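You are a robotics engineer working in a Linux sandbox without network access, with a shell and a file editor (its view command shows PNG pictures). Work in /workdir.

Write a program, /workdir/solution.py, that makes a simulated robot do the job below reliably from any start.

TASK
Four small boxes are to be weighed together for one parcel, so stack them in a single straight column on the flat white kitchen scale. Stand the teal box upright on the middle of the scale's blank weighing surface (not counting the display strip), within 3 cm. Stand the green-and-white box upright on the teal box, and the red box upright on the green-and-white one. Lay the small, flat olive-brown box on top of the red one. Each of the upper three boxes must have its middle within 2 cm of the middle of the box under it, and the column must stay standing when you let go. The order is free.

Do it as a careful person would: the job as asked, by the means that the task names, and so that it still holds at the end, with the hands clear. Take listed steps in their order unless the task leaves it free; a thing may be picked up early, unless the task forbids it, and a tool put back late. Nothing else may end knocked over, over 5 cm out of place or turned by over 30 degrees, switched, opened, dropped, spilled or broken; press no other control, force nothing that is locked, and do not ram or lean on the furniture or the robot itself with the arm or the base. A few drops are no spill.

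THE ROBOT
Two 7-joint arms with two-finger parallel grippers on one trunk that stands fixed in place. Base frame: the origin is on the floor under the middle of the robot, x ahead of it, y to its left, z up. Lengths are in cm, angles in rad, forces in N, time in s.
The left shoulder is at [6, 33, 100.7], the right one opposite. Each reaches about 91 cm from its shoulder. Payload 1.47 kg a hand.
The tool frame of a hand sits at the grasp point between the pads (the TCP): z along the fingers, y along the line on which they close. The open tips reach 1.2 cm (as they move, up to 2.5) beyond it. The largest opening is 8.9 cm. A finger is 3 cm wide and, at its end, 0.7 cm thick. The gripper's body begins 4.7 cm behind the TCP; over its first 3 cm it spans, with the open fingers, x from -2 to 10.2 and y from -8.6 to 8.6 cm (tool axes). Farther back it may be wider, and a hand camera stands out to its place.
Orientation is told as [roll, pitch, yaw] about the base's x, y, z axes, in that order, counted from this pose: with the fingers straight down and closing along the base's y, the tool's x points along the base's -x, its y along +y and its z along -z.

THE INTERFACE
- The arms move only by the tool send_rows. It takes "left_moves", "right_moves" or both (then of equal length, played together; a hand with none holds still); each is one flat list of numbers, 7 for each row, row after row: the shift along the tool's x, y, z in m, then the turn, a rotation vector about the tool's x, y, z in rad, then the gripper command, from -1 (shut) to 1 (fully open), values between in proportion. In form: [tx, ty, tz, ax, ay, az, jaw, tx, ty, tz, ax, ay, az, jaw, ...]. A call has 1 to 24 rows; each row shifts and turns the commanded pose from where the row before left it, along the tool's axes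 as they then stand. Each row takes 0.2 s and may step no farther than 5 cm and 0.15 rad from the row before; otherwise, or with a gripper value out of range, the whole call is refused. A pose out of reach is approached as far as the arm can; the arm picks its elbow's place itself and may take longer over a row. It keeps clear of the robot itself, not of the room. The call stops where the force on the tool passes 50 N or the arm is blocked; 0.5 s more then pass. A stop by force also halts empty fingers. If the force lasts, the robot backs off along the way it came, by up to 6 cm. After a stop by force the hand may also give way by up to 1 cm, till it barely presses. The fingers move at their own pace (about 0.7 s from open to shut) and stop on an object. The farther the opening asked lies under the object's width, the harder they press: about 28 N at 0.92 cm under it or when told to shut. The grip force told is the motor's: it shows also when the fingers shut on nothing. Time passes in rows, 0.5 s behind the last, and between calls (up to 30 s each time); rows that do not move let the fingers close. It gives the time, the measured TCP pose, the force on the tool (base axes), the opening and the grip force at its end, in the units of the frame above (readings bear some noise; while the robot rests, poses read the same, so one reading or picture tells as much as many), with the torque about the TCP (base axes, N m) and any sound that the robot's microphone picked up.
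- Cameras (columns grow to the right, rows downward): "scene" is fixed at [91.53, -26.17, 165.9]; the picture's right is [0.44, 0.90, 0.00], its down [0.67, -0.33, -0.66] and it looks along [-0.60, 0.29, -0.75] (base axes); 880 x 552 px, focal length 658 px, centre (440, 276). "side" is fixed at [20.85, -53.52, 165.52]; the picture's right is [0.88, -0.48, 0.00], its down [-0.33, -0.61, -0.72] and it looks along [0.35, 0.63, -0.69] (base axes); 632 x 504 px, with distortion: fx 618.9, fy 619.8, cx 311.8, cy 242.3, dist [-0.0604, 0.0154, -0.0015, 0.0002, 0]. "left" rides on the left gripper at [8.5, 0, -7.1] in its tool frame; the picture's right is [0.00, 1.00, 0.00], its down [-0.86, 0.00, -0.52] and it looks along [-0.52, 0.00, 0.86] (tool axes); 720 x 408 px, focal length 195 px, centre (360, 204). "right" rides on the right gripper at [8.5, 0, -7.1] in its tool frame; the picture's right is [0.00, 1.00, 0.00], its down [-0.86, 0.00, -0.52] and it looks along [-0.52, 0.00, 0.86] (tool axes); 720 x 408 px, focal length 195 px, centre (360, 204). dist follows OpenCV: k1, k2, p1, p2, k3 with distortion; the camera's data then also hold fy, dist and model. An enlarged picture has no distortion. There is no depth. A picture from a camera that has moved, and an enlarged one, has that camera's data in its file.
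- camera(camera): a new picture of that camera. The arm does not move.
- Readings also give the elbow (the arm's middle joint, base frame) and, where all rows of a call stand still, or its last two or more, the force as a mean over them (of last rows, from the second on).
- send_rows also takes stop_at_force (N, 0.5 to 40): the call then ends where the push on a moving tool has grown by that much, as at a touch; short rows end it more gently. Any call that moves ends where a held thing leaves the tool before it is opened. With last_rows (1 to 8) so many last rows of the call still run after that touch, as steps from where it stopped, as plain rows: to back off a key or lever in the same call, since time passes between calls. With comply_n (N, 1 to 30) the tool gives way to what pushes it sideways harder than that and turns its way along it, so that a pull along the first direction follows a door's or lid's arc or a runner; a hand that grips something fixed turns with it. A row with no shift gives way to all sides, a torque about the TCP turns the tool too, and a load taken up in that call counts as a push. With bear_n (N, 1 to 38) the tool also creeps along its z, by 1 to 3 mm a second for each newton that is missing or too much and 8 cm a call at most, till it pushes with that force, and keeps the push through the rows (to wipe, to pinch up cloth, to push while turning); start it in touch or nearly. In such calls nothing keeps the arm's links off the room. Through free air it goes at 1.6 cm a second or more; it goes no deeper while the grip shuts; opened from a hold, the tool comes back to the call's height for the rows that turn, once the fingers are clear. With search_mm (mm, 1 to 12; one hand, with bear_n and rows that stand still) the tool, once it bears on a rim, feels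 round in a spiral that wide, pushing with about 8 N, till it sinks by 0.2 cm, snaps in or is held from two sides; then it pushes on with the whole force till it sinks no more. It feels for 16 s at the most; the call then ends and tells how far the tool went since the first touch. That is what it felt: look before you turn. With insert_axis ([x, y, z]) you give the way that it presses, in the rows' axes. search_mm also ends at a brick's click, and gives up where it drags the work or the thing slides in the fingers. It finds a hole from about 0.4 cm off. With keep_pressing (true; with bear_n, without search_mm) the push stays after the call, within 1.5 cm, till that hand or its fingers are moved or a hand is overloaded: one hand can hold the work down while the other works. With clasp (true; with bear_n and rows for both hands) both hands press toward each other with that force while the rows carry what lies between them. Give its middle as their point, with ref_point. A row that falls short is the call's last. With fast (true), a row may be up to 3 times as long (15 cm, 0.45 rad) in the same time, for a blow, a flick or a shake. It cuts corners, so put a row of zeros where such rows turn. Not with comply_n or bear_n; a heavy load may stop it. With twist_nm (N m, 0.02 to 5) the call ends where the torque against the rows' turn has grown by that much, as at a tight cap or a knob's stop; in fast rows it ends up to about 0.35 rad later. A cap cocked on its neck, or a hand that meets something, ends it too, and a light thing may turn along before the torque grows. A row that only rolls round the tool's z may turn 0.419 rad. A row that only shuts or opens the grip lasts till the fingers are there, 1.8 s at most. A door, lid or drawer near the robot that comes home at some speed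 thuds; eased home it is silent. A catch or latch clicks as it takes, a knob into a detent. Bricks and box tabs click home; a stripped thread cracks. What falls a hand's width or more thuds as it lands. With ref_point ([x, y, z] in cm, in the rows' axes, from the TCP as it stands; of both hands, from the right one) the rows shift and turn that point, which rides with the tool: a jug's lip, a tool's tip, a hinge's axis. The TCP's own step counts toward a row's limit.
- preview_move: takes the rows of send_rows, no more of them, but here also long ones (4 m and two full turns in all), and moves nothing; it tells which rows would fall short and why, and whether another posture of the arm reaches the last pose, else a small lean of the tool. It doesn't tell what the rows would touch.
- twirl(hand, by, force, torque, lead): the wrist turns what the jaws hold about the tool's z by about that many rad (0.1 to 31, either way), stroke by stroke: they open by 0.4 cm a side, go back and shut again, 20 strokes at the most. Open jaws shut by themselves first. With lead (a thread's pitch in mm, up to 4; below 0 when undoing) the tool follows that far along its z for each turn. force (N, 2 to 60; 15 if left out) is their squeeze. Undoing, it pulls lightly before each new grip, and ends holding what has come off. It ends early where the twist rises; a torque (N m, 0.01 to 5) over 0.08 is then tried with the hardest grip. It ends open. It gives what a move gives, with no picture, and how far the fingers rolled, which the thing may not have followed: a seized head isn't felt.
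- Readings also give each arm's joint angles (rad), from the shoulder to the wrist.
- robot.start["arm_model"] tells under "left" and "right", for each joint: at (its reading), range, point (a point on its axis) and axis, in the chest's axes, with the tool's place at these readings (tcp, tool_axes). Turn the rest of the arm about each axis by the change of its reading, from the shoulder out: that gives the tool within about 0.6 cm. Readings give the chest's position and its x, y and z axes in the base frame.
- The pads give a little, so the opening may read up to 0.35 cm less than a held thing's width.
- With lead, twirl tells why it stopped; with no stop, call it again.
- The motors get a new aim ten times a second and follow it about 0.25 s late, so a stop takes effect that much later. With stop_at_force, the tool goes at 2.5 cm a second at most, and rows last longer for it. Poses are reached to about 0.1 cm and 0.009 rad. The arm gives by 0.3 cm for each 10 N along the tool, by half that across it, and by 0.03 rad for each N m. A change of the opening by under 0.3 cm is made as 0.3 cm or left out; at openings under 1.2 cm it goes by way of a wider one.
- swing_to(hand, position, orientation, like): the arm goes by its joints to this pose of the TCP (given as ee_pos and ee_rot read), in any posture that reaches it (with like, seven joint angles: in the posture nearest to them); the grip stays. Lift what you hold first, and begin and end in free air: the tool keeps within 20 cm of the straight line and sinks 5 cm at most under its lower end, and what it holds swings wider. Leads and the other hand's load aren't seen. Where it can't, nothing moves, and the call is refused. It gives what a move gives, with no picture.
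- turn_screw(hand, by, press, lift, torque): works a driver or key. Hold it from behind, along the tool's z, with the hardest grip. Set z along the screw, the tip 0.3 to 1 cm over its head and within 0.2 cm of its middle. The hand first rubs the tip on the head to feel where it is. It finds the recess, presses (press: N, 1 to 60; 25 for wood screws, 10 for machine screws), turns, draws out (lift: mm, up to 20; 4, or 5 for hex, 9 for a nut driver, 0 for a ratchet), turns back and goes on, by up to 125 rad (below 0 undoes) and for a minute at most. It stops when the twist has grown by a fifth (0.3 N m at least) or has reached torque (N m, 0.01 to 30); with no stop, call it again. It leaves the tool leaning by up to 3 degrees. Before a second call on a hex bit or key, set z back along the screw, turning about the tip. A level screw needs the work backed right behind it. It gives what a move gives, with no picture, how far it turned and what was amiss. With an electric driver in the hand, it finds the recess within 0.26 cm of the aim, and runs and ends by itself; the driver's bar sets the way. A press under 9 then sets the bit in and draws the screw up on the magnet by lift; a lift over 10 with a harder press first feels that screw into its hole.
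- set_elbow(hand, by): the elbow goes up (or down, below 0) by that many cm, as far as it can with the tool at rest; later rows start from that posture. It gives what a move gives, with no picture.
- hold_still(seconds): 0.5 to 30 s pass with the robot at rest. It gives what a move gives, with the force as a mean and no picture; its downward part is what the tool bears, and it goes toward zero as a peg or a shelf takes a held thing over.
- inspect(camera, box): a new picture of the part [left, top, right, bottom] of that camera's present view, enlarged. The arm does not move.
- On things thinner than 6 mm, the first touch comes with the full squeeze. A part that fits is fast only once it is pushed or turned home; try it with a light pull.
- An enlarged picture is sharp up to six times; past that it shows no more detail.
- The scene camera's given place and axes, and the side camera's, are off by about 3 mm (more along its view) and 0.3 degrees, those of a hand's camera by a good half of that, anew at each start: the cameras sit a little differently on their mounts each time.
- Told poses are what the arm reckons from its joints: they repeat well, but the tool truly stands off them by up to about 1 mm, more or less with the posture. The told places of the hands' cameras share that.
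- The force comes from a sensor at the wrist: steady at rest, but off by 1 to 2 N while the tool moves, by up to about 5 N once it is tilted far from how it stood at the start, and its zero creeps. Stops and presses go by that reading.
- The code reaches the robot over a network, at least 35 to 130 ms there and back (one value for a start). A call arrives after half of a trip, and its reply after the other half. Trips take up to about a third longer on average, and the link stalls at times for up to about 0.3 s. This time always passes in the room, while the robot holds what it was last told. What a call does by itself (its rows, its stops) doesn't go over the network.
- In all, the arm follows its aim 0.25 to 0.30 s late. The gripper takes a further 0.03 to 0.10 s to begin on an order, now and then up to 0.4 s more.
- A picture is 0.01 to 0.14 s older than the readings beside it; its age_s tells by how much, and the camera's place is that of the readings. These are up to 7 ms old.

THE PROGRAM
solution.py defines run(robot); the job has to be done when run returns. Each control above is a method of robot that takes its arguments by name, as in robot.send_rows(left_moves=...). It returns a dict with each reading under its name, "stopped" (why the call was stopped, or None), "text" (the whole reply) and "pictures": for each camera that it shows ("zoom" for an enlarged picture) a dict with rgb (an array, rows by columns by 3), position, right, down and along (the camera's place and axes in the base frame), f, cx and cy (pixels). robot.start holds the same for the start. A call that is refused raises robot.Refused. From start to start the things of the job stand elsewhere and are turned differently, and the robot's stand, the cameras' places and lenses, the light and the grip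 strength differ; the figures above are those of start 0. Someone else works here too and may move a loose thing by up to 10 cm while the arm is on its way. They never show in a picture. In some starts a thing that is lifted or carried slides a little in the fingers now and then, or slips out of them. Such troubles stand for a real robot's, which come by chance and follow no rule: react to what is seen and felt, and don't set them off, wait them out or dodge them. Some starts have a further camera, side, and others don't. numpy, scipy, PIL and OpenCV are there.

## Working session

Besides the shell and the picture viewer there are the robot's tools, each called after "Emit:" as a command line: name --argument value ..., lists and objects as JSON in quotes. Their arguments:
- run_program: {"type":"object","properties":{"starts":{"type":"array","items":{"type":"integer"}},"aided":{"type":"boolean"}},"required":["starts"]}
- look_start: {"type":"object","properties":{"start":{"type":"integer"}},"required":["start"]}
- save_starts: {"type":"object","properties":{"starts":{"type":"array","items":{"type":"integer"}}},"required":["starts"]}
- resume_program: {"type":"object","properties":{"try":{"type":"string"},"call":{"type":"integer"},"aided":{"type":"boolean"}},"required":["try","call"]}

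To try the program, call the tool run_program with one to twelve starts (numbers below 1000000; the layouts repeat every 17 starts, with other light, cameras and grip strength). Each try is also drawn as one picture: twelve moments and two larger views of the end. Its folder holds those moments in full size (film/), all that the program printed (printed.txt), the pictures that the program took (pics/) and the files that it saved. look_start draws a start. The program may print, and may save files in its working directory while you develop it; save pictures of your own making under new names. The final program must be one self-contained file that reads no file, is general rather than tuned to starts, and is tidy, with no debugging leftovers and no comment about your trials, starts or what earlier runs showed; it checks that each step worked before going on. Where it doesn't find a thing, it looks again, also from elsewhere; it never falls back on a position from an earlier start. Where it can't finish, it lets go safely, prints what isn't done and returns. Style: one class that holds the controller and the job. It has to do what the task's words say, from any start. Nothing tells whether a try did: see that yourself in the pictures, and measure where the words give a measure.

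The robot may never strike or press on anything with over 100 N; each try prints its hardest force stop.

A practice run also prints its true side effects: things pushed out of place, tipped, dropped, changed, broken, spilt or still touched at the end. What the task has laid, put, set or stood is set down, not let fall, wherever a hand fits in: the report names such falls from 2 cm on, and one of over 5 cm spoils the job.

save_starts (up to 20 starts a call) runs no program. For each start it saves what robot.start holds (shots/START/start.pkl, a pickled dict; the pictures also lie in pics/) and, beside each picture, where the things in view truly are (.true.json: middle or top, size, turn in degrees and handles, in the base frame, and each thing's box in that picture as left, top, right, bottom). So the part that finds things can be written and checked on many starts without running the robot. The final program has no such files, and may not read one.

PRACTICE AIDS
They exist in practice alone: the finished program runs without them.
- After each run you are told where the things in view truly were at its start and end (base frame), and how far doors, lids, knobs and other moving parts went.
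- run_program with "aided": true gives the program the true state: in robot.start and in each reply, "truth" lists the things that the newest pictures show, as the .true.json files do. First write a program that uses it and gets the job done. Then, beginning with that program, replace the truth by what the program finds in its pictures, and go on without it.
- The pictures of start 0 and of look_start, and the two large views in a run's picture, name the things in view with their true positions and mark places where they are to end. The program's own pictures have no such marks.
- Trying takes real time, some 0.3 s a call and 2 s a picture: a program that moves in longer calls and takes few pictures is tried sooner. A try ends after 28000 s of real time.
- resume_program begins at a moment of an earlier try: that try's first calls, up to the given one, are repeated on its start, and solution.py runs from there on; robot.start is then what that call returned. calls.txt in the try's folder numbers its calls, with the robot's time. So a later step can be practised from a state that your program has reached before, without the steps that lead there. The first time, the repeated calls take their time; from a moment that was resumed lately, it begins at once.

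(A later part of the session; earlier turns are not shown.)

Emit:
save_starts --starts '[37,38,39,40,41,42,43,44,45,46,47,48,49,50,51,52,53,54,55,56]'

```text
shots/37: start.pkl, pics/000_scene.true.json, pics/000_right.true.json, pics/000_left.true.json, pics/000_side.true.json
shots/38: start.pkl, pics/000_scene.true.json, pics/000_right.true.json, pics/000_left.true.json, pics/000_side.true.json
shots/39: start.pkl, pics/000_scene.true.json, pics/000_right.true.json, pics/000_left.true.json, pics/000_side.true.json
shots/40: start.pkl, pics/000_scene.true.json, pics/000_right.true.json, pics/000_left.true.json, pics/000_side.true.json
shots/41: start.pkl, pics/000_scene.true.json, pics/000_right.true.json, pics/000_left.true.json, pics/000_side.true.json
shots/42: start.pkl, pics/000_scene.true.json, pics/000_right.true.json, pics/000_left.true.json, pics/000_side.true.json
shots/43: start.pkl, pics/000_scene.true.json, pics/000_right.true.json, pics/000_left.true.json, pics/000_side.true.json
shots/44: start.pkl, pics/000_scene.true.json, pics/000_right.true.json, pics/000_left.true.json, pics/000_side.true.json
shots/45: start.pkl, pics/000_scene.true.json, pics/000_right.true.json, pics/000_left.true.json, pics/000_side.true.json
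shots/46: start.pkl, pics/000_scene.true.json, pics/000_right.true.json, pics/000_left.true.json, pics/000_side.true.json
shots/47: start.pkl, pics/000_scene.true.json, pics/000_right.true.json, pics/000_left.true.json, pics/000_side.true.json
shots/48: start.pkl, pics/000_scene.true.json, pics/000_right.true.json, pics/000_left.true.json, pics/000_side.true.json
shots/49: start.pkl, pics/000_scene.true.json, pics/000_right.true.json, pics/000_left.true.json, pics/000_side.true.json
shots/50: start.pkl, pics/000_scene.true.json, pics/000_right.true.json, pics/000_left.true.json, pics/000_side.true.json
shots/51: start.pkl, pics/000_scene.true.json, pics/000_right.true.json, pics/000_left.true.json, pics/000_side.true.json
shots/52: start.pkl, pics/000_scene.true.json, pics/000_right.true.json, pics/000_left.true.json, pics/000_side.true.json
shots/53: start.pkl, pics/000_scene.true.json, pics/000_right.true.json, pics/000_left.true.json, pics/000_side.true.json
shots/54: start.pkl, pics/000_scene.true.json, pics/000_right.true.json, pics/000_left.true.json, pics/000_side.true.json
shots/55: start.pkl, pics/000_scene.true.json, pics/000_right.true.json, pics/000_left.true.json, pics/000_side.true.json
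shots/56: start.pkl, pics/000_scene.true.json, pics/000_right.true.json, pics/000_left.true.json, pics/000_side.true.json
```

```bash
cd /workdir; cat > dev/data.py <<'E'
import pickle, json, glob, numpy as np
from scipy.spatial.transform import Rotation as Rot
def T(p,yaw):
    M=np.eye(4); M[:3,:3]=Rot.from_euler('z',yaw,degrees=True).as_matrix(); M[:3,3]=p; return M
def load(i):
    s=pickle.load(open(f'/workdir/shots/{i}/start.pkl','rb'))
    tr={}
    for t in json.load(open(f'/workdir/shots/{i}/pics/000_scene.true.json'))['things']:
        n=t['name']
        if n=='jar lid box': tr['teal']=T(t['centre'],t['yaw'])
        if n=='toothpick box': tr['olive']=T(t['centre'],t['yaw'])
        if n=='jelly powder box': tr['red' if abs(t['yaw'])<45 else 'green']=T(t['centre'],t['yaw'])
        if n=='kitchen scale pan': tr['pan']=T(t['top'],t['yaw']-90)
    return s,tr
SIZE=dict(teal=(7.5,4,7.5),green=(8.5,3,7),red=(8.5,3,7),olive=(7.5,4.5,2.5))
E
cat > dev/colors.py <<'E'
import sys; sys.path.insert(0,'dev')
from data import *
import cv2
def proj(c,P):
    d=P-c['position']; z=d@c['along']; x=d@c['right']/z; y=d@c['down']/z
    if 'dist' in c:
        k1,k2,p1,p2,k3=c['dist']; r=x*x+y*y; g=1+k1*r+k2*r*r
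        x,y=x*g+2*p1*x*y+p2*(r+2*x*x),y*g+p1*(r+2*y*y)+2*p2*x*y
    return np.stack([c['cx']+c['f']*x,c['cy']+c.get('fy',c['f'])*y],-1)
def samp(c,P):
    uv=proj(c,P).astype(int); h,w=c['rgb'].shape[:2]
    ok=(uv[:,0]>=0)&(uv[:,0]<w)&(uv[:,1]>=0)&(uv[:,1]<h)
    return c['rgb'][uv[ok,1],uv[ok,0]].astype('f4')
rng=np.random.default_rng(0)
res={}
for i in range(57):
    s,tr=load(i)
    if i>=17:
        s0,t0=load(i%17)
        d=max(np.abs(tr[k]-t0[k]).max() for k in tr)
        if d>0.01 or 'side' not in s['pictures']: print(i,'differs',d,list(s['pictures']))
    for cam,c in s['pictures'].items():
        px=samp(c,np.c_[rng.uniform(40,75,2000),rng.uniform(-25,30,2000),np.full(2000,92)])
        px=px[(px.min(1)>0.65*px.max(1))&(px.max(1)>70)]
        white=np.median(px,0); res.setdefault('white',[]).append(white)
        P={n:(np.c_[rng.uniform(-.4,.4,(300,2)),np.full(300,.5)]*SIZE[n])@tr[n][:3,:3].T+tr[n][:3,3] for n in SIZE}
        P['board']=tr['pan'][:3,3]+np.c_[rng.uniform(-4,0,300),rng.uniform(44,50,300),np.zeros(300)]
        if cam not in('scene','side'): continue
        for n in P:
            px=samp(c,P[n])/white
            if len(px)<100: continue
            hsv=cv2.cvtColor(px[None].astype('f4'),cv2.COLOR_RGB2HSV)[0]
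            hsv=hsv[hsv[:,1]>=np.percentile(hsv[:,1],50)]
            if n=='red': hsv[:,0]=(hsv[:,0]+180)%360+180
            res.setdefault(n,[]).append(np.median(hsv,0))
np.set_printoptions(precision=2,suppress=True)
for n,v in res.items(): print(n); print(np.percentile(v,[0,2,10,50,90,98,100],axis=0).T)
E
python3 dev/colors.py
```

```text
46 differs 0.10000000000000142 ['scene', 'right', 'left', 'side']
white
[[145.   156.54 167.   192.   217.   234.46 240.  ]
 [150.   159.   170.   189.5  213.   231.76 252.  ]
 [152.   155.54 167.   186.   211.3  230.84 253.  ]]
teal
[[175.5  175.75 177.1  178.89 180.39 181.83 182.51]
 [  0.36   0.39   0.43   0.5    0.54   0.58   0.61]
 [  0.52   0.53   0.54   0.58   0.64   0.68   0.7 ]]
green
[[100.28 102.98 103.91 105.38 108.76 111.88 120.63]
 [  0.16   0.21   0.36   0.57   0.61   0.64   0.66]
 [  0.74   0.75   0.77   0.8    0.9    1.04   1.13]]
red
[[341.46 345.99 346.76 347.62 349.   350.31 350.65]
 [  0.22   0.31   0.51   0.67   0.71   0.74   0.77]
 [  0.84   0.88   0.91   0.95   1.02   1.15   1.19]]
olive
[[40.1  44.46 45.36 46.38 47.3  47.76 48.22]
 [ 0.28  0.31  0.48  0.56  0.64  0.68  0.7 ]
 [ 0.57  0.6   0.63  0.67  0.71  0.8   0.85]]
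board
[[31.81 32.44 33.5  34.29 34.94 35.26 35.56]
 [ 0.05  0.37  0.41  0.44  0.45  0.46  0.47]
 [ 0.49  0.88  0.91  0.95  0.98  0.99  1.01]]
```

```bash
cd /workdir; cat > dev/masks.py <<'E'
import sys; sys.path.insert(0,'dev')
from data import *
import cv2
exec(open('dev/colors.py').read().split('rng=')[0])
rng=np.random.default_rng(0)
H=dict(teal=(179,18,.2,(200,200,0)),green=(108,25,.2,(0,255,0)),red=(345,10,.25,(0,0,255)),olive=(48,7,.3,(0,200,255)))
def vis(c):
    px=samp(c,np.c_[rng.uniform(40,75,2000),rng.uniform(-25,30,2000),np.full(2000,92)])
    px=px[(px.min(1)>0.65*px.max(1))&(px.max(1)>70)]
    white=np.median(px,0)
    hsv=cv2.cvtColor(cv2.GaussianBlur(c['rgb'].astype('f4'),(0,0),.6)/white,cv2.COLOR_RGB2HSV)
    out=(c['rgb'][...,::-1]*0.45).astype('u1')
    for n,(h,dh,s,col) in H.items():
        m=(abs((hsv[...,0]-h+180)%360-180)<dh)&(hsv[...,1]>s)&(hsv[...,2]>.2)
        out[m]=col
    return out
if __name__=='__main__':
    ims=[]
    for a in sys.argv[1:]:
        i,cam=a.split(':')
        c=load(int(i))[0]['pictures'][cam] if cam!='L' else [r['pictures']['right'] for st,r in pickle.load(open('runs/003_start0/log.pkl','rb')) if 'right' in r['pictures']][int(i)]
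        o=vis(c); b=np.zeros((552,880,3),'u1'); b[:o.shape[0],:o.shape[1]]=o; ims.append(b)
    cv2.imwrite('dev/m0.png',np.vstack([np.hstack(ims[k:k+2]) for k in range(0,len(ims),2)]))
E
python3 dev/masks.py 3:scene 11:scene 12:scene 1:right 4:L 8:L
```

```text
(no output)
```

View /workdir/dev/m0.png

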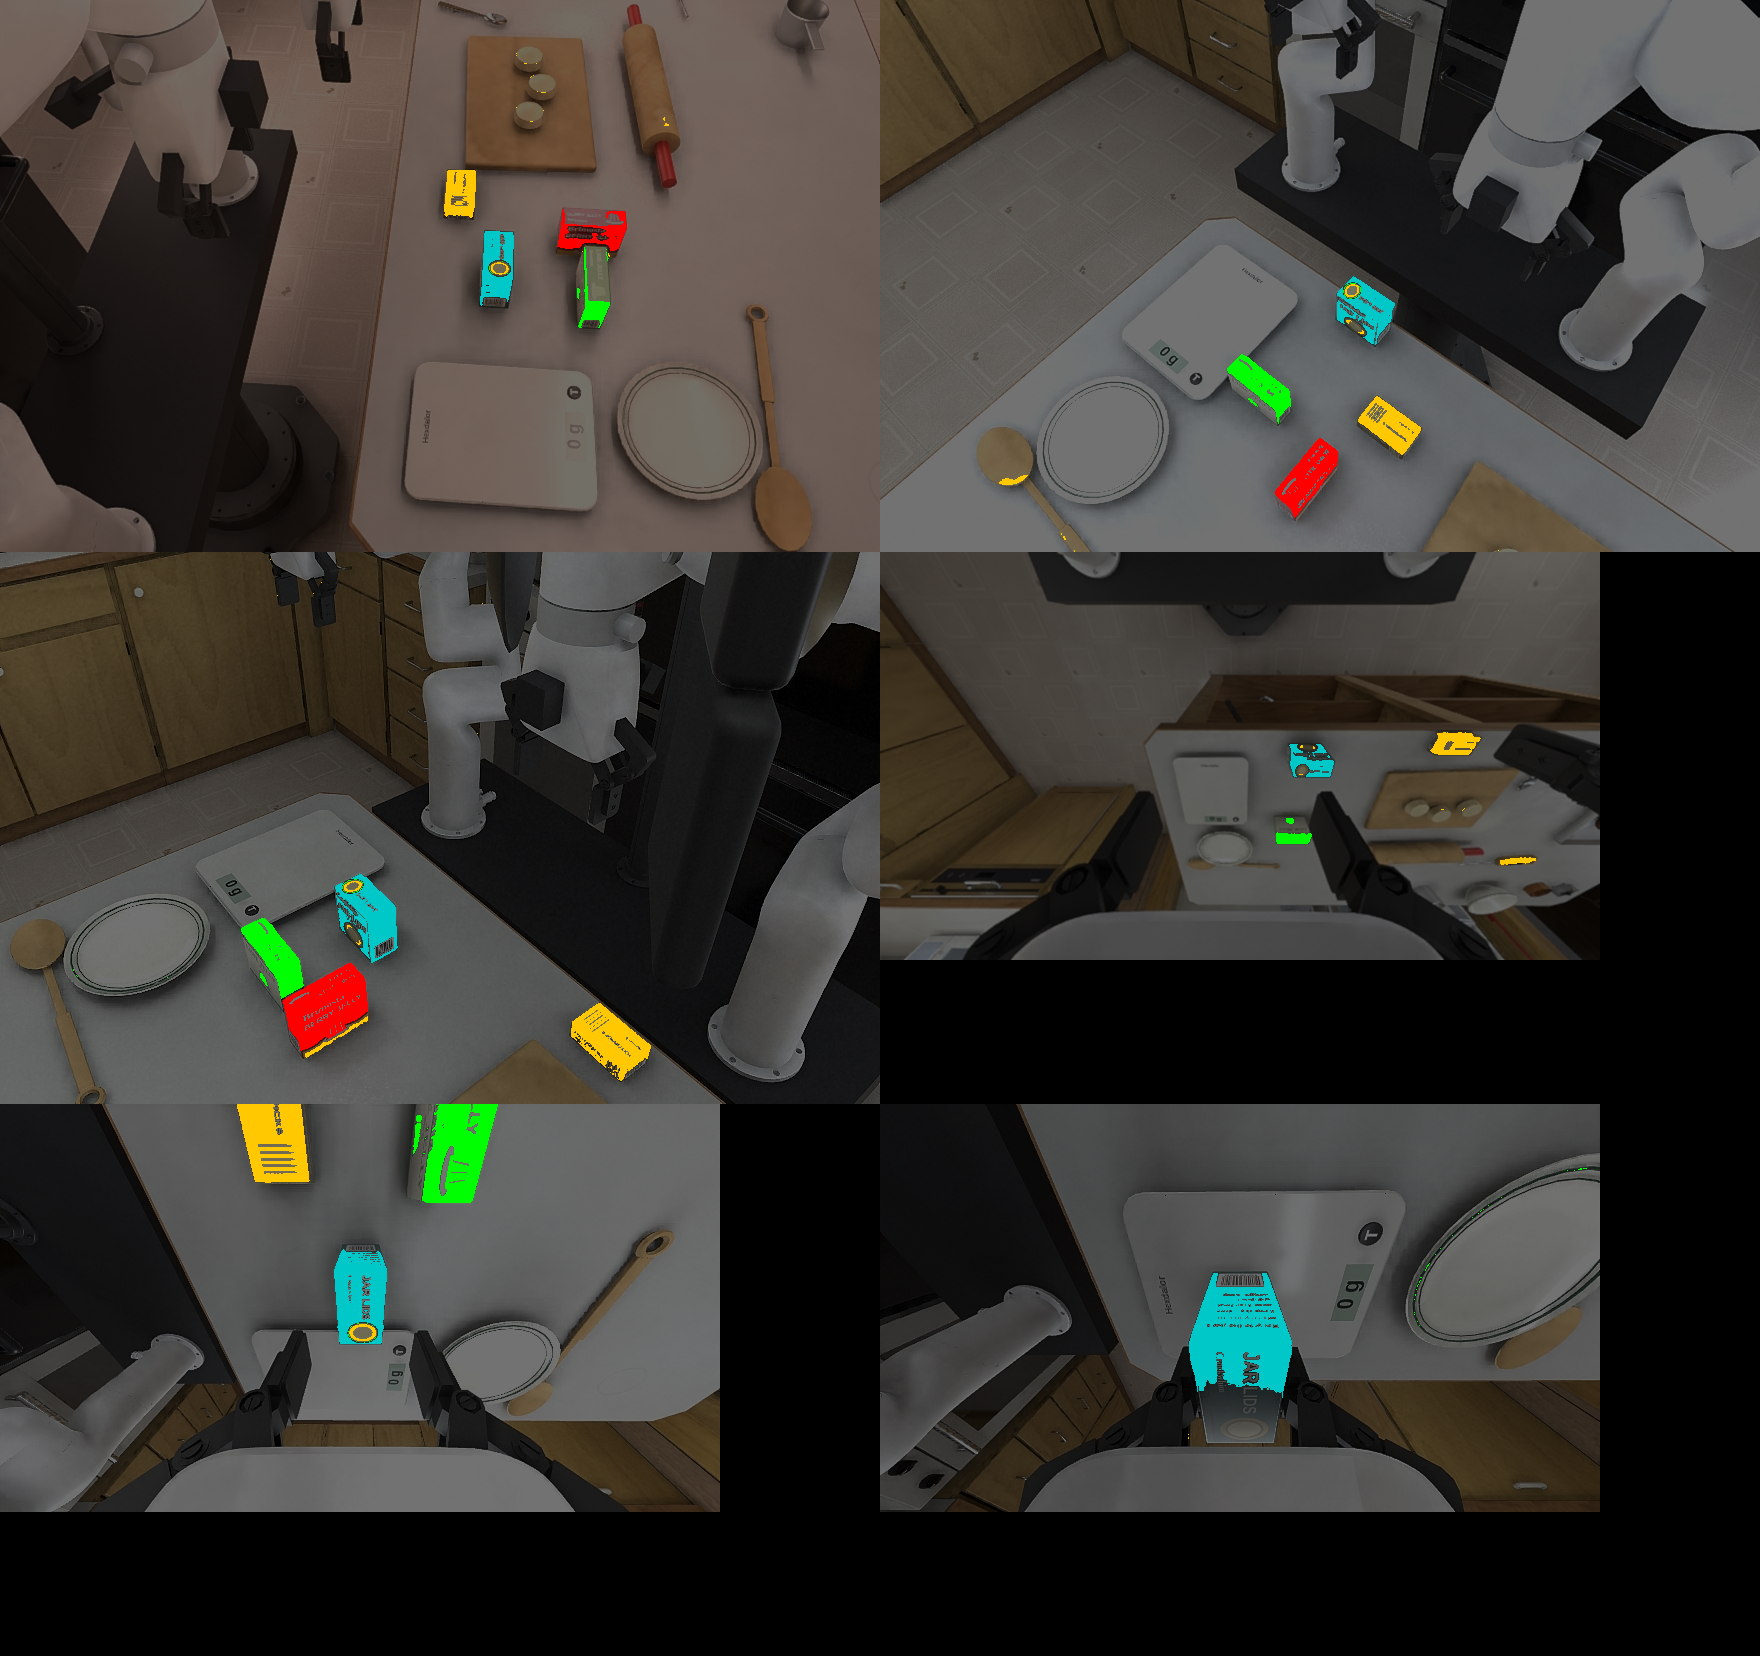

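```bash
cd /workdir; cat > dev/rect.py <<'E'
import sys; sys.path.insert(0,'dev')
from data import *
import cv2
exec(open('dev/colors.py').read().split('rng=')[0])
def warp(c,P):
    uv=(proj(c,P)-.5).astype('f4'); return cv2.remap(c['rgb'][...,::-1].copy(),uv[...,0],uv[...,1],cv2.INTER_LINEAR)
s_=16
yy,xx=np.meshgrid(np.arange(-12,12,1/s_),np.arange(-13,17,1/s_))
acc={}; faces={}
for i in range(57):
    s,tr=load(i)
    for cam,c in s['pictures'].items():
        P=np.stack([xx,yy,0*xx],-1)+tr['pan'][:3,3]
        acc.setdefault(cam,[]).append(warp(c,P))
        for n in SIZE:
            h=np.array(SIZE[n])/2
            for ax in range(3):
                for sg in (1,-1):
                    nrm=tr[n][:3,ax]*sg; d=c['position']-tr[n][:3,3]; 
                    if nrm@d/np.linalg.norm(d)<0.4: continue
                    a,b=[k for k in range(3) if k!=ax]
                    A,B=np.meshgrid(np.linspace(-h[a],h[a],int(h[a]*32)),np.linspace(h[b],-h[b],int(h[b]*32)))
                    Q=np.zeros(A.shape+(3,));Q[...,a]=A;Q[...,b]=B;Q[...,ax]=sg*h[ax]
                    faces.setdefault((n,ax,sg),[]).append(warp(c,Q@tr[n][:3,:3].T+tr[n][:3,3]))
ims=[np.median(v,0).astype('u1') for k,v in acc.items()]
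for im in ims[:1]:
    for x in range(-12,17,2): cv2.putText(im,str(x),(0,(x+13)*s_+4),0,.35,(0,0,255)); cv2.line(im,(20,(x+13)*s_),(384,(x+13)*s_),(0,180,0))
    for y in range(-10,12,2): cv2.putText(im,str(y),((y+12)*s_-4,10),0,.35,(0,0,255)); cv2.line(im,((y+12)*s_,14),((y+12)*s_,480),(0,180,0))
top=np.hstack(ims); bot=np.zeros((520,top.shape[1],3),'u1')
for r,n in enumerate(SIZE):
    x=0
    for k in sorted(k for k in faces if k[0]==n):
        im=np.median(faces[k],0).astype('u1'); bot[r*130:r*130+im.shape[0],x:x+im.shape[1]]=im; cv2.putText(bot,str(k[1:]),(x+im.shape[1],r*130+15),0,.4,(255,255,255)); x+=220
cv2.imwrite('dev/m0.png',np.vstack([top,bot]))
E
python3 dev/rect.py
```

```text
(no output)
```

View /workdir/dev/m0.png

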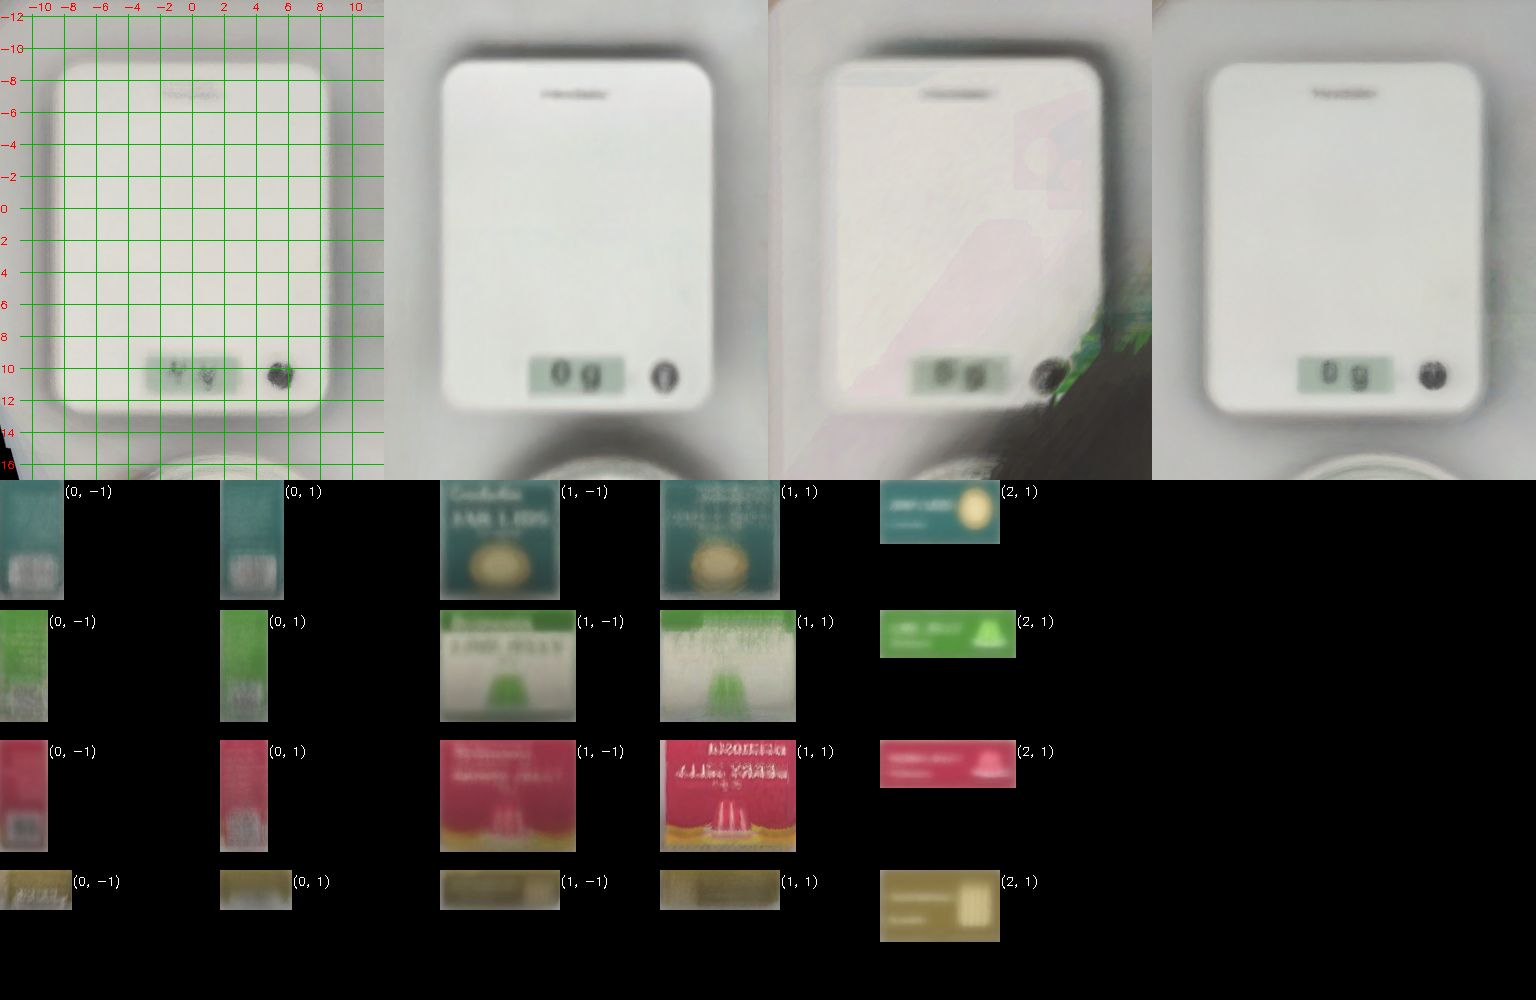

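```bash
cd /workdir; cat > dev/p_head.py <<'E'
"""Stack four small boxes in one column on the kitchen scale.

Lengths are in cm, angles in rad, poses are 4 x 4 matrices in the base frame.
A box's own axes are x along its length, y through its thickness and z toward its top.
"""
import itertools
from types import SimpleNamespace as Record

import cv2
import numpy as np
from scipy.spatial.transform import Rotation

ORDER = ("teal", "green", "red", "olive")
SIZE = {"teal": np.array([7.5, 4.0, 7.5]), "green": np.array([8.5, 3.0, 7.0]),
        "red": np.array([8.5, 3.0, 7.0]), "olive": np.array([7.5, 4.5, 2.5])}
# Hue and its tolerance in degrees, least saturation, greatest brightness (the counter's is 1).
COLOUR = {"teal": (179, 20, 0.17, 1.3), "green": (108, 26, 0.17, 1.5),
          "red": (345, 10, 0.22, 1.5), "olive": (48, 7.5, 0.27, 1.0)}
# Print that is not in the box's colour: the face's axis, then the patch's half width,
# lower edge and upper edge as shares of the face's half size.
PRINT = {"teal": [(0, 0.72, -0.85, -0.25), (1, 0.45, -0.8, -0.05)],
         "green": [(0, 0.7, -0.85, -0.3), (1, 1.1, -0.85, 0.6)],
         "red": [(0, 0.7, -0.85, -0.3), (1, 1.1, -1.1, -0.6)],
         "olive": [(0, 0.7, -0.85, 0.1)]}
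# The scale about the middle of its blank surface, x toward the display.
SCALE = Record(height=1.8, back=-9.2, front=12.8, half_width=8.5, corner=1.8,
               display=(9.2, -3.0, 11.6, 3.0), button=(10.4, 5.5, 1.0))
# The part of the room that is searched for the things: lowest and highest corner.
WORKSPACE = np.array([[22.0, -48.0, 84.0], [92.0, 62.0, 125.0]])

X, Y, Z = np.eye(3)


def turn(axis, angle):
    return Rotation.from_rotvec(np.asarray(axis) * angle).as_matrix()


def make_pose(rotation, position):
    pose = np.eye(4)
    pose[:3, :3], pose[:3, 3] = rotation, position
    return pose


def apply(pose, points):
    return np.asarray(points) @ pose[:3, :3].T + pose[:3, 3]


def shifted(pose, shift):
    return make_pose(pose[:3, :3], pose[:3, 3] + shift)


def nudged(pose, twist):
    """The pose shifted by twist[:3] and turned by twist[3:] about its own origin."""
    return make_pose(turn(twist[3:], 1.0) @ pose[:3, :3], pose[:3, 3] + twist[:3])


def lattice(*axes):
    return np.array(list(itertools.product(*axes)), float)


def half_height(name, pose):
    return np.abs(pose[2, :3]) @ SIZE[name] / 2


# The ways in which a box can rest: upright, on its top, on either end, on either broad face.
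RESTS = [np.eye(3), turn(X, np.pi), turn(Y, np.pi / 2), turn(Y, -np.pi / 2),
         turn(X, np.pi / 2), turn(X, -np.pi / 2)]
ON_LEVEL = np.eye(6)[[0, 1, 5]]
LEVEL = np.eye(6)[[0, 1, 2, 5]]
E
cat > dev/p_see.py <<'E'
    # ------------------------------------------------------------------ pictures

    def digest(self, picture):
        """White-balance a picture and find the patches of each box's colour in it."""
        rgb, f, cx, cy = picture["rgb"], picture["f"], picture["cx"], picture["cy"]
        if picture.get("dist") is not None:
            lens = np.array([[f, 0, cx - 0.5], [0, picture.get("fy", f), cy - 0.5], [0, 0, 1]])
            ideal = np.array([[f, 0, cx - 0.5], [0, f, cy - 0.5], [0, 0, 1]])
            rgb = cv2.undistort(rgb, lens, np.asarray(picture["dist"], float), None, ideal)
        view = Record(origin=np.asarray(picture["position"], float), f=f, centre=np.array([cx, cy]),
                      axes=np.array([picture["right"], picture["down"], picture["along"]]))
        rgb = cv2.GaussianBlur(rgb.astype(np.float32), (0, 0), 0.6)
        counter = self.sample(view, rgb, lattice(range(38, 76), range(-28, 32), [self.counter]))
        for pixels in (counter, rgb.reshape(-1, 3)[::37]):
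            pale = pixels[(pixels.min(1) > 0.6 * pixels.max(1)) & (pixels.max(1) > 80)]
            if len(pale) > 100:
                rgb = rgb / np.median(pale, axis=0)
                break
        view.hsv = cv2.cvtColor(rgb, cv2.COLOR_RGB2HSV)
        view.patches = {name: self.find_patches(view, name) for name in ORDER}
        return view

    @staticmethod
    def sample(view, image, points):
        """The image's values where the points appear in it; nought outside the picture."""
        local = (points - view.origin) @ view.axes.T
        pixels = view.f * local[..., :2] / np.maximum(local[..., 2:], 1e-3) + view.centre - 0.5
        grid = np.clip(pixels, -9, 9999).astype(np.float32).reshape(len(points), -1, 2)
        values = cv2.remap(image, grid, None, cv2.INTER_LINEAR)
        return values.reshape(points.shape[:-1] + image.shape[2:])

    @staticmethod
    def rays(view, pixels):
        local = np.c_[(pixels + 0.5 - view.centre) / view.f, np.ones(len(pixels))]
        return local @ view.axes / np.linalg.norm(local, axis=1, keepdims=True)

    def find_patches(self, view, name):
        """Rays through the outlines and the insides of the largest patches of a box's colour."""
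        hue, tolerance, saturation, brightness = COLOUR[name]
        h, s, v = cv2.split(view.hsv)
        mask = ((np.abs((h - hue + 180) % 360 - 180) < tolerance) & (s > saturation)
                & (s * v > 0.07) & (v < brightness)).astype(np.uint8)
        closed = cv2.morphologyEx(mask, cv2.MORPH_CLOSE, np.ones((3, 3), np.uint8))
        contours = cv2.findContours(closed, cv2.RETR_EXTERNAL, cv2.CHAIN_APPROX_NONE)[0]
        patches = []
        for contour in sorted(contours, key=cv2.contourArea, reverse=True)[:8]:
            area = cv2.contourArea(contour)
            if area < 12:
                break
            stride = int(np.ceil(np.sqrt(area / 250)))
            filled = cv2.drawContours(np.zeros_like(mask), [contour], 0, 1, cv2.FILLED) & mask
            inside = self.rays(view, np.argwhere(filled[::stride, ::stride])[:, ::-1] * stride)
            outline = contour[::1 + len(contour) // 120, 0]
            outline = outline[((outline > 1) & (outline < np.array(mask.shape[::-1]) - 2)).all(1)]
            if len(inside):
                weight = (stride / view.f) ** 2 * (inside @ view.axes[2]) ** 3
                patches.append(Record(outline=self.rays(view, outline), inside=inside, weight=weight))
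        return patches

    # ------------------------------------------------------------------ finding the boxes

    @staticmethod
    def trace(name, poses, origin, rays):
        """For each pose: the eye and the rays in the box's axes, and how far each ray
        passes outside the box's silhouette (below nought: inside)."""
        half = SIZE[name] / 2
        eye = (origin - poses[:, :3, 3])[:, None] @ poses[:, :3, :3]
        local = rays @ poses[:, :3, :3]
        reach = (np.abs(local[..., [1, 2, 0]]) * half[[2, 0, 1]]
                 + np.abs(local[..., [2, 0, 1]]) * half[[1, 2, 0]])
        gaps = (np.abs(np.cross(eye, local)) - reach) / np.sqrt(np.maximum(1 - local ** 2, 1e-6))
        return eye, local, gaps.max(-1)

    def match(self, name, view, poses):
        """How well a box at each pose accounts for its colour in the view, from 0 to 1."""
        patches = view.patches[name]
        if not patches:
            return np.zeros(len(poses))
        half = SIZE[name] / 2
        weight = np.concatenate([patch.weight for patch in patches])
        eye, local, gaps = self.trace(name, poses, view.origin,
                                      np.concatenate([patch.inside for patch in patches]))
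        local = np.where(np.abs(local) < 1e-6, 1e-6, local)
        entry = (-np.sign(local) * half - eye) / local
        face, spot = entry.argmax(-1), (eye + entry.max(-1, keepdims=True) * local) / half
        coloured, share = np.ones(gaps.shape), np.ones(3)
        for axis, width, low, high in PRINT[name]:
            coloured[(face == axis) & (np.abs(spot[..., 1 - axis]) < width)
                     & (spot[..., 2] > low) & (spot[..., 2] < high)] = 0.4
            share[axis] -= 0.8 * min(width, 1) * (high - max(low, -1)) / 2
        off = np.abs(eye[:, 0])
        distance = np.linalg.norm(off[:, None] - np.diag(half), axis=2)
        expected = (np.maximum(off - half, 0) / distance ** 3) @ (share * SIZE[name].prod() / SIZE[name])
        slack = 0.1 + 0.006 * distance.mean(1, keepdims=True)
        found = (np.clip(1 - gaps / slack, 0, 1) * coloured) @ weight
        return found / (np.maximum(expected, found) + (gaps < 2.0) @ weight - found)

    def fit(self, name, views, pose, freedom, widths=(1.0, 0.7, 0.5, 0.35, 0.25, 0.15, 0.1, 0.1)):
        """Move a pose along the given twists till the box's silhouette follows the outlines.

        Outlines inside the silhouette (print, glare, something in front) count for little,
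        and every camera may stand a little off its told place."""
        seen = [(view, np.concatenate([patch.outline for patch in view.patches[name]]))
                for view in views if view.patches[name]]
        count = len(freedom)
        state = np.zeros(count + 3 * len(seen))
        distances = [np.linalg.norm(view.origin - pose[:3, 3]) for view, _ in seen]
        stiffness = np.r_[np.where(np.abs(freedom[:, :3]).any(1), 0.2, 8.0),
                          np.repeat([1 / (0.15 + 0.005 * d) ** 2 for d in distances], 3)]
        for width in np.repeat(widths, 2):
            normal, slope = np.diag(stiffness), stiffness * state
            now = nudged(pose, state[:count] @ freedom)
            probes = np.array([now] + [nudged(now, 0.01 * twist) for twist in np.eye(6)])
            for k, ((view, outline), distance) in enumerate(zip(seen, distances)):
                own = slice(count + 3 * k, count + 3 * k + 3)
                gaps = self.trace(name, probes, view.origin + state[own], outline)[2]
                change = (gaps[1:] - gaps[0]).T / 0.01
                jacobian = np.zeros((len(outline), len(state)))
                jacobian[:, :count], jacobian[:, own] = change @ freedom.T, -change[:, :3]
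                pixel = distance / view.f
                scale = max(width, 1.5 * pixel) * np.where(gaps[0] > 0, 2.0, 1.0)
                weight = 1 / (1 + (gaps[0] / scale) ** 2) ** 2 / (0.05 + 2 * pixel) ** 2
                normal += jacobian.T @ (jacobian * weight[:, None])
                slope += jacobian.T @ (weight * gaps[0])
            state -= np.linalg.solve(normal, slope)
        return nudged(pose, state[:count] @ freedom)

    def quality(self, name, views, pose):
        return np.array([self.match(name, view, pose[None])[0] for view in views])

    def seeds(self, name, views):
        """Places in the workspace at which the views agree on a patch of the box's colour."""
        sights = []
        for k, view in enumerate(views):
            for patch in view.patches[name][:4]:
                ray = patch.weight @ patch.inside
                sights.append((k, view.origin, ray / np.linalg.norm(ray), patch.weight.sum()))
        places = [origin + ray * (z - origin[2]) / ray[2] for _, origin, ray, _ in sights
                  if ray[2] < -0.05 for z in np.arange(WORKSPACE[0, 2], WORKSPACE[1, 2]) if z < origin[2]]
        places = np.array([p for p in places if (p >= WORKSPACE[0]).all() and (p <= WORKSPACE[1]).all()])
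        if not len(places):
            return []
        votes = np.zeros((len(views), len(places)))
        for k, origin, ray, angle in sights:
            area = angle * ((places - origin) ** 2).sum(1)
            miss = np.linalg.norm(np.cross(places - origin, ray), axis=1)
            votes[k] = np.maximum(votes[k], np.minimum(area / 25, 1) * np.exp(-(miss / 3) ** 2))
        votes, chosen = votes.sum(0), []
        while len(chosen) < 3 and votes.max() > 0.3:
            chosen.append(places[votes.argmax()])
            votes[np.linalg.norm(places - chosen[-1], axis=1) < 5] = 0
        return chosen

    def search(self, name, views):
        """The resting pose that suits the views best, and its match in each of them."""
        options = []
        for place in self.seeds(name, views):
            for rest in RESTS:
                poses = np.array([make_pose(turn(Z, yaw) @ rest, place + shift)
                                  for yaw in np.arange(0, np.pi if abs(rest[2, 2]) > 0.5 else 2 * np.pi, np.pi / 8)
                                  for shift in (0 * Z, -1.5 * Z)])
                scores = sum(self.match(name, view, poses) for view in views)
                options.append((scores.max(), poses[scores.argmax()]))
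        options.sort(key=lambda option: -option[0])
        fits = [self.fit(name, views, pose, LEVEL) for _, pose in options[:6]]
        return max(((pose, self.quality(name, views, pose)) for pose in fits),
                   key=lambda option: option[1].sum(), default=(None, np.zeros(len(views))))

    # ------------------------------------------------------------------ finding the scale

    @staticmethod
    def relief(grey):
        """Local contrast of a top view, evened out so that faint edges count like strong ones."""
        shade = np.log(np.maximum(grey, 0.05))
        return np.tanh((cv2.GaussianBlur(shade, (0, 0), 0.7) - cv2.GaussianBlur(shade, (0, 0), 2.0)) / 0.03)

    @staticmethod
    def scale_gap(x, y):
        """Distance from the scale's outline in its own axes, below nought inside."""
        dx = np.abs(x - (SCALE.front + SCALE.back) / 2) - (SCALE.front - SCALE.back) / 2 + SCALE.corner
        dy = np.abs(y) - SCALE.half_width + SCALE.corner
        return (np.hypot(np.maximum(dx, 0), np.maximum(dy, 0))
                + np.minimum(np.maximum(dx, dy), 0) - SCALE.corner)

    def scale_template(self, yaw, cell):
        gx, gy = np.meshgrid(*[np.arange(-48, 49) * cell] * 2, indexing="ij")
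        x, y = gx * np.cos(yaw) + gy * np.sin(yaw), gy * np.cos(yaw) - gx * np.sin(yaw)
        grey = np.where(self.scale_gap(x, y) < 0, 1.0, 0.85).astype(np.float32)
        x0, y0, x1, y1 = SCALE.display
        grey[(x > x0) & (x < x1) & (y > y0) & (y < y1)] = 0.7
        grey[np.hypot(x - SCALE.button[0], y - SCALE.button[1]) < SCALE.button[2]] = 0.3
        strip = (x > x0 - 1) & (x < x1 + 0.5) & (np.abs(y) < SCALE.half_width - 1)
        template = (self.relief(grey) * np.where(strip, 2, 1)).astype(np.float32)
        return template / np.abs(template).sum()

    def find_scale(self, views):
        """The pose of the middle of the blank surface, and how well the views bear it out."""
        cell, height = 1 / 3, self.counter + SCALE.height
        xs, ys = (np.arange(low, high, cell) for low, high in WORKSPACE.T[:2])
        grid = np.stack(np.meshgrid(xs, ys, [height], indexing="ij"), -1)[:, :, 0]
        reliefs = []
        for view in views:
            top = self.sample(view, view.hsv, grid)
            usable = cv2.erode(((top[..., 2] > 0) & (top[..., 1] < 0.3)).astype(np.uint8), np.ones((3, 3)))
            reliefs.append(self.relief(top[..., 2]) * usable)
        reliefs = [cv2.copyMakeBorder(relief, *[48] * 4, cv2.BORDER_CONSTANT) for relief in reliefs]
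        together = sum(reliefs)

        def best(yaws):
            options = []
            for yaw in yaws:
                response = cv2.matchTemplate(together, self.scale_template(yaw, cell), cv2.TM_CCORR)
                options.append((response.max(), yaw, np.unravel_index(response.argmax(), response.shape)))
            return max(options)

        yaw = best(np.radians(np.arange(0, 360, 5)))[1]
        _, yaw, (i, j) = best(yaw + np.radians(np.arange(-3, 4)))
        template = self.scale_template(yaw, cell)
        support = np.array([(relief[i:i + 97, j:j + 97] * template).sum() for relief in reliefs])
        return make_pose(turn(Z, yaw), grid[i, j]), support

E
cat > dev/t_see.py <<'E'
import sys,time; sys.path.insert(0,'dev')
import data
exec(open('dev/p_head.py').read()+"\nclass S:\n    counter=92.\n"+open('dev/p_see.py').read())
np.set_printoptions(precision=2,suppress=True,linewidth=200)
cams=sys.argv[1].split(','); ids=list(map(int,sys.argv[2:])) or range(57)
E=[];ES=[]
for i in ids:
    s,tr=data.load(i); o=S(); t=time.time()
    views=[o.digest(s['pictures'][c]) for c in cams]
    for n in ORDER:
        p,q=o.search(n,views)
        if p is None: print(i,n,'NOT FOUND'); continue
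        d=p[:3,3]-tr[n][:3,3]; yaw=(np.degrees(np.arctan2(p[1,0],p[0,0])-np.arctan2(tr[n][1,0],tr[n][0,0]))+90)%180-90
        E.append([*d,yaw,q.max(),q.sum()])
        if abs(d).max()>.8 or abs(yaw)>5 or p[2,2]<.9: print(i,n,d,round(yaw,1),p[2,:3],q,o.quality(n,views,tr[n]))
    t1=time.time()
    p,q=o.find_scale(views); d=p[:3,3]-tr['pan'][:3,3]; yaw=np.degrees(np.arctan2(p[1,0],p[0,0]))
    ES.append([*d[:2],yaw,*q,q.sum()])
    if abs(d).max()>.8 or abs(yaw)>3: print(i,'scale',d,yaw,q)
print(t1-t,time.time()-t1)
print(np.percentile(E,[0,5,50,95,100],axis=0)); print(np.percentile(ES,[0,5,50,95,100],axis=0))
E
time python3 dev/t_see.py scene,left,right,side
```

```text
0 olive [-0.27 -0.46  0.7 ] 6.4 [0. 0. 1.] [0.8  0.67 0.77 0.34] [0.76 0.7  0.81 0.36]
1 olive [ 0.41  1.1  -1.09] -0.8 [0. 0. 1.] [0.74 0.76 0.8  0.71] [0.85 0.75 0.78 0.79]
2 olive [-0.17  0.13 -0.18] -2.4 [0. 1. 0.] [0.7  0.88 0.73 0.9 ] [0.75 0.83 0.73 0.87]
3 olive [ 0.3   0.19 -0.98] -0.2 [0. 0. 1.] [0.79 0.79 0.76 0.69] [0.84 0.77 0.75 0.81]
5 olive [ 0.11  0.06 -0.36] 7.9 [0. 1. 0.] [0.83 0.77 0.76 0.7 ] [0.81 0.72 0.77 0.7 ]
7 olive [-0.25 -0.25  0.28] -9.5 [0. 1. 0.] [0.68 0.8  0.77 0.5 ] [0.71 0.77 0.78 0.49]
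8 teal [-0.09  0.48 -0.41] 5.3 [0. 0. 1.] [0.61 0.57 0.3  0.79] [0.61 0.57 0.32 0.76]
8 olive [ 0.07  0.08 -0.32] -2.5 [0. 1. 0.] [0.8  0.79 0.76 0.85] [0.72 0.76 0.74 0.79]
10 olive [0.01 0.03 0.03] -1.3 [0. 1. 0.] [0.81 0.75 0.6  0.82] [0.8  0.75 0.62 0.78]
11 olive [-0.08 -0.37  0.59] -1.3 [0. 1. 0.] [0.75 0.82 0.7  0.71] [0.69 0.75 0.68 0.81]
12 olive [-0.84 -0.16 -0.8 ] 1.5 [0. 0. 1.] [0.85 0.49 0.5  0.81] [0.86 0.48 0.69 0.81]
13 olive [ 0.44  0.23 -1.42] 1.5 [0. 0. 1.] [0.79 0.73 0.4  0.62] [0.81 0.7  0.37 0.83]
14 teal [ 0.18  0.04 -0.53] 4.2 [-1.  0.  0.] [0.7  0.67 0.43 0.75] [0.68 0.63 0.42 0.75]
14 olive [-0.3  -0.   -0.53] 0.2 [0. 1. 0.] [0.83 0.19 0.65 0.85] [0.78 0.16 0.67 0.77]
17 olive [-0.16 -0.3   0.26] 2.3 [0. 1. 0.] [0.66 0.83 0.75 0.8 ] [0.79 0.73 0.71 0.72]
19 olive [-0.01 -0.63 -0.33] 3.4 [0. 1. 0.] [0.71 0.72 0.69 0.76] [0.74 0.7  0.68 0.8 ]
22 olive [ 0.22  0.29 -0.14] -7.9 [0. 1. 0.] [0.78 0.83 0.79 0.86] [0.77 0.81 0.77 0.88]
23 olive [-0.15 -0.34  0.47] -1.0 [0. 1. 0.] [0.61 0.58 0.77 0.89] [0.71 0.5  0.73 0.83]
24 olive [-0.04 -0.21  0.91] 1.6 [0. 1. 0.] [0.76 0.79 0.76 0.89] [0.7  0.77 0.71 0.72]
25 teal [ 0.44 -0.24 -0.92] 1.4 [0. 0. 1.] [0.6  0.54 0.66 0.72] [0.61 0.52 0.67 0.71]
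25 olive [ 0.6   0.06 -0.97] 2.6 [0. 0. 1.] [0.76 0.86 0.83 0.56] [0.75 0.83 0.8  0.54]
27 olive [ 0.18 -0.07 -0.39] -0.5 [0. 1. 0.] [0.79 0.89 0.83 0.38] [0.74 0.82 0.78 0.35]
28 teal [-0.14  0.05 -0.74] -5.1 [0. 0. 1.] [0.63 0.37 0.45 0.7 ] [0.62 0.36 0.44 0.71]
28 olive [ 0.29  0.33 -0.84] 0.8 [0. 0. 1.] [0.72 0.76 0.72 0.74] [0.78 0.73 0.74 0.77]
29 olive [-0.17 -0.29  0.53] 0.4 [0. 1. 0.] [0.76 0.31 0.62 0.85] [0.68 0.27 0.67 0.89]
30 olive [ 0.23 -0.3  -0.39] -0.7 [0. 1. 0.] [0.83 0.88 0.51 0.73] [0.78 0.8  0.51 0.79]
31 olive [-0.01  0.17 -0.92] 0.3 [0. 0. 1.] [0.8  0.88 0.63 0.81] [0.77 0.87 0.62 0.89]
35 olive [ 0.52  0.66 -0.93] 1.7 [0. 0. 1.] [0.69 0.81 0.78 0.67] [0.74 0.77 0.73 0.85]
37 olive [-0.15 -0.17  0.38] -1.6 [0. 1. 0.] [0.8  0.83 0.78 0.79] [0.8  0.76 0.76 0.75]
39 olive [-0.03 -0.02  0.33] 1.3 [0. 1. 0.] [0.77 0.88 0.71 0.89] [0.74 0.82 0.76 0.8 ]
40 olive [-0.41 -0.06  0.55] 2.1 [0. 1. 0.] [0.61 0.77 0.75 0.76] [0.73 0.68 0.78 0.77]
42 teal [ 0.1   0.25 -0.81] 0.7 [0. 0. 1.] [0.7  0.57 0.38 0.71] [0.69 0.56 0.37 0.71]
42 olive [ 0.4   0.32 -0.9 ] -0.2 [0. 0. 1.] [0.82 0.71 0.8  0.75] [0.8  0.71 0.77 0.83]
44 olive [-0.18 -0.17  0.35] -0.6 [0. 1. 0.] [0.76 0.85 0.78 0.84] [0.77 0.8  0.73 0.9 ]
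45 olive [ 0.2   0.1  -0.06] 1.3 [0. 1. 0.] [0.81 0.88 0.76 0.83] [0.82 0.85 0.72 0.81]
47 teal [ 0.21  0.04 -0.51] 5.3 [0. 0. 1.] [0.66 0.37 0.56 0.64] [0.61 0.37 0.55 0.69]
47 olive [-0.04  0.31  0.01] -1.6 [0. 1. 0.] [0.67 0.67 0.71 0.81] [0.72 0.62 0.68 0.77]
49 olive [-0.08 -0.61  1.28] 0.3 [0. 0. 1.] [0.79 0.14 0.16 0.82] [0.64 0.17 0.18 0.89]
50 teal [ 0.05  0.56 -0.82] 0.7 [-1.  0.  0.] [0.63 0.35 0.45 0.63] [0.66 0.32 0.43 0.63]
50 olive [-0.46  0.03 -0.61] -1.8 [0. 1. 0.] [0.95 0.58 0.61 0.87] [0.9  0.42 0.53 0.82]
51 olive [ 0.06 -0.08  0.41] -0.5 [0. 1. 0.] [0.88 0.74 0.77 0.78] [0.79 0.72 0.77 0.83]
52 olive [-0.    1.06 -0.76] 1.0 [0. 0. 1.] [0.79 0.66 0.74 0.77] [0.76 0.64 0.7  0.79]
53 olive [-0.28  0.03  0.72] 1.0 [0. 1. 0.] [0.78 0.79 0.72 0.69] [0.71 0.78 0.74 0.74]
54 olive [-0.26  0.08  0.51] -1.6 [0. 1. 0.] [0.73 0.83 0.75 0.88] [0.69 0.78 0.78 0.76]
56 olive [-0.15 -0.04  0.2 ] -1.6 [0. 1. 0.] [0.64 0.77 0.73 0.89] [0.68 0.72 0.76 0.77]
0.5075218677520752 0.1417522430419922
[[-0.84 -0.63 -1.42 -9.45  0.62  1.77]
 [-0.34 -0.3  -0.79 -3.23  0.69  2.14]
 [ 0.06  0.05 -0.35 -0.22  0.84  2.71]
 [ 0.41  0.48  0.37  3.65  0.95  3.41]
 [ 0.6   1.1   1.28  7.93  0.98  3.64]]
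[[-0.2  -0.33 -1.    0.03  0.07  0.37  0.31  1.33]
 [-0.2   0.   -1.    0.22  0.23  0.45  0.38  1.73]
 [ 0.13  0.    0.    0.54  0.42  0.61  0.6   2.08]
 [ 0.13  0.33  1.    0.69  0.58  0.68  0.72  2.5 ]
 [ 0.13  0.33  1.    0.71  0.59  0.69  0.74  2.53]]
real	0m44.159s
user	0m44.147s
sys	0m0.417s
```

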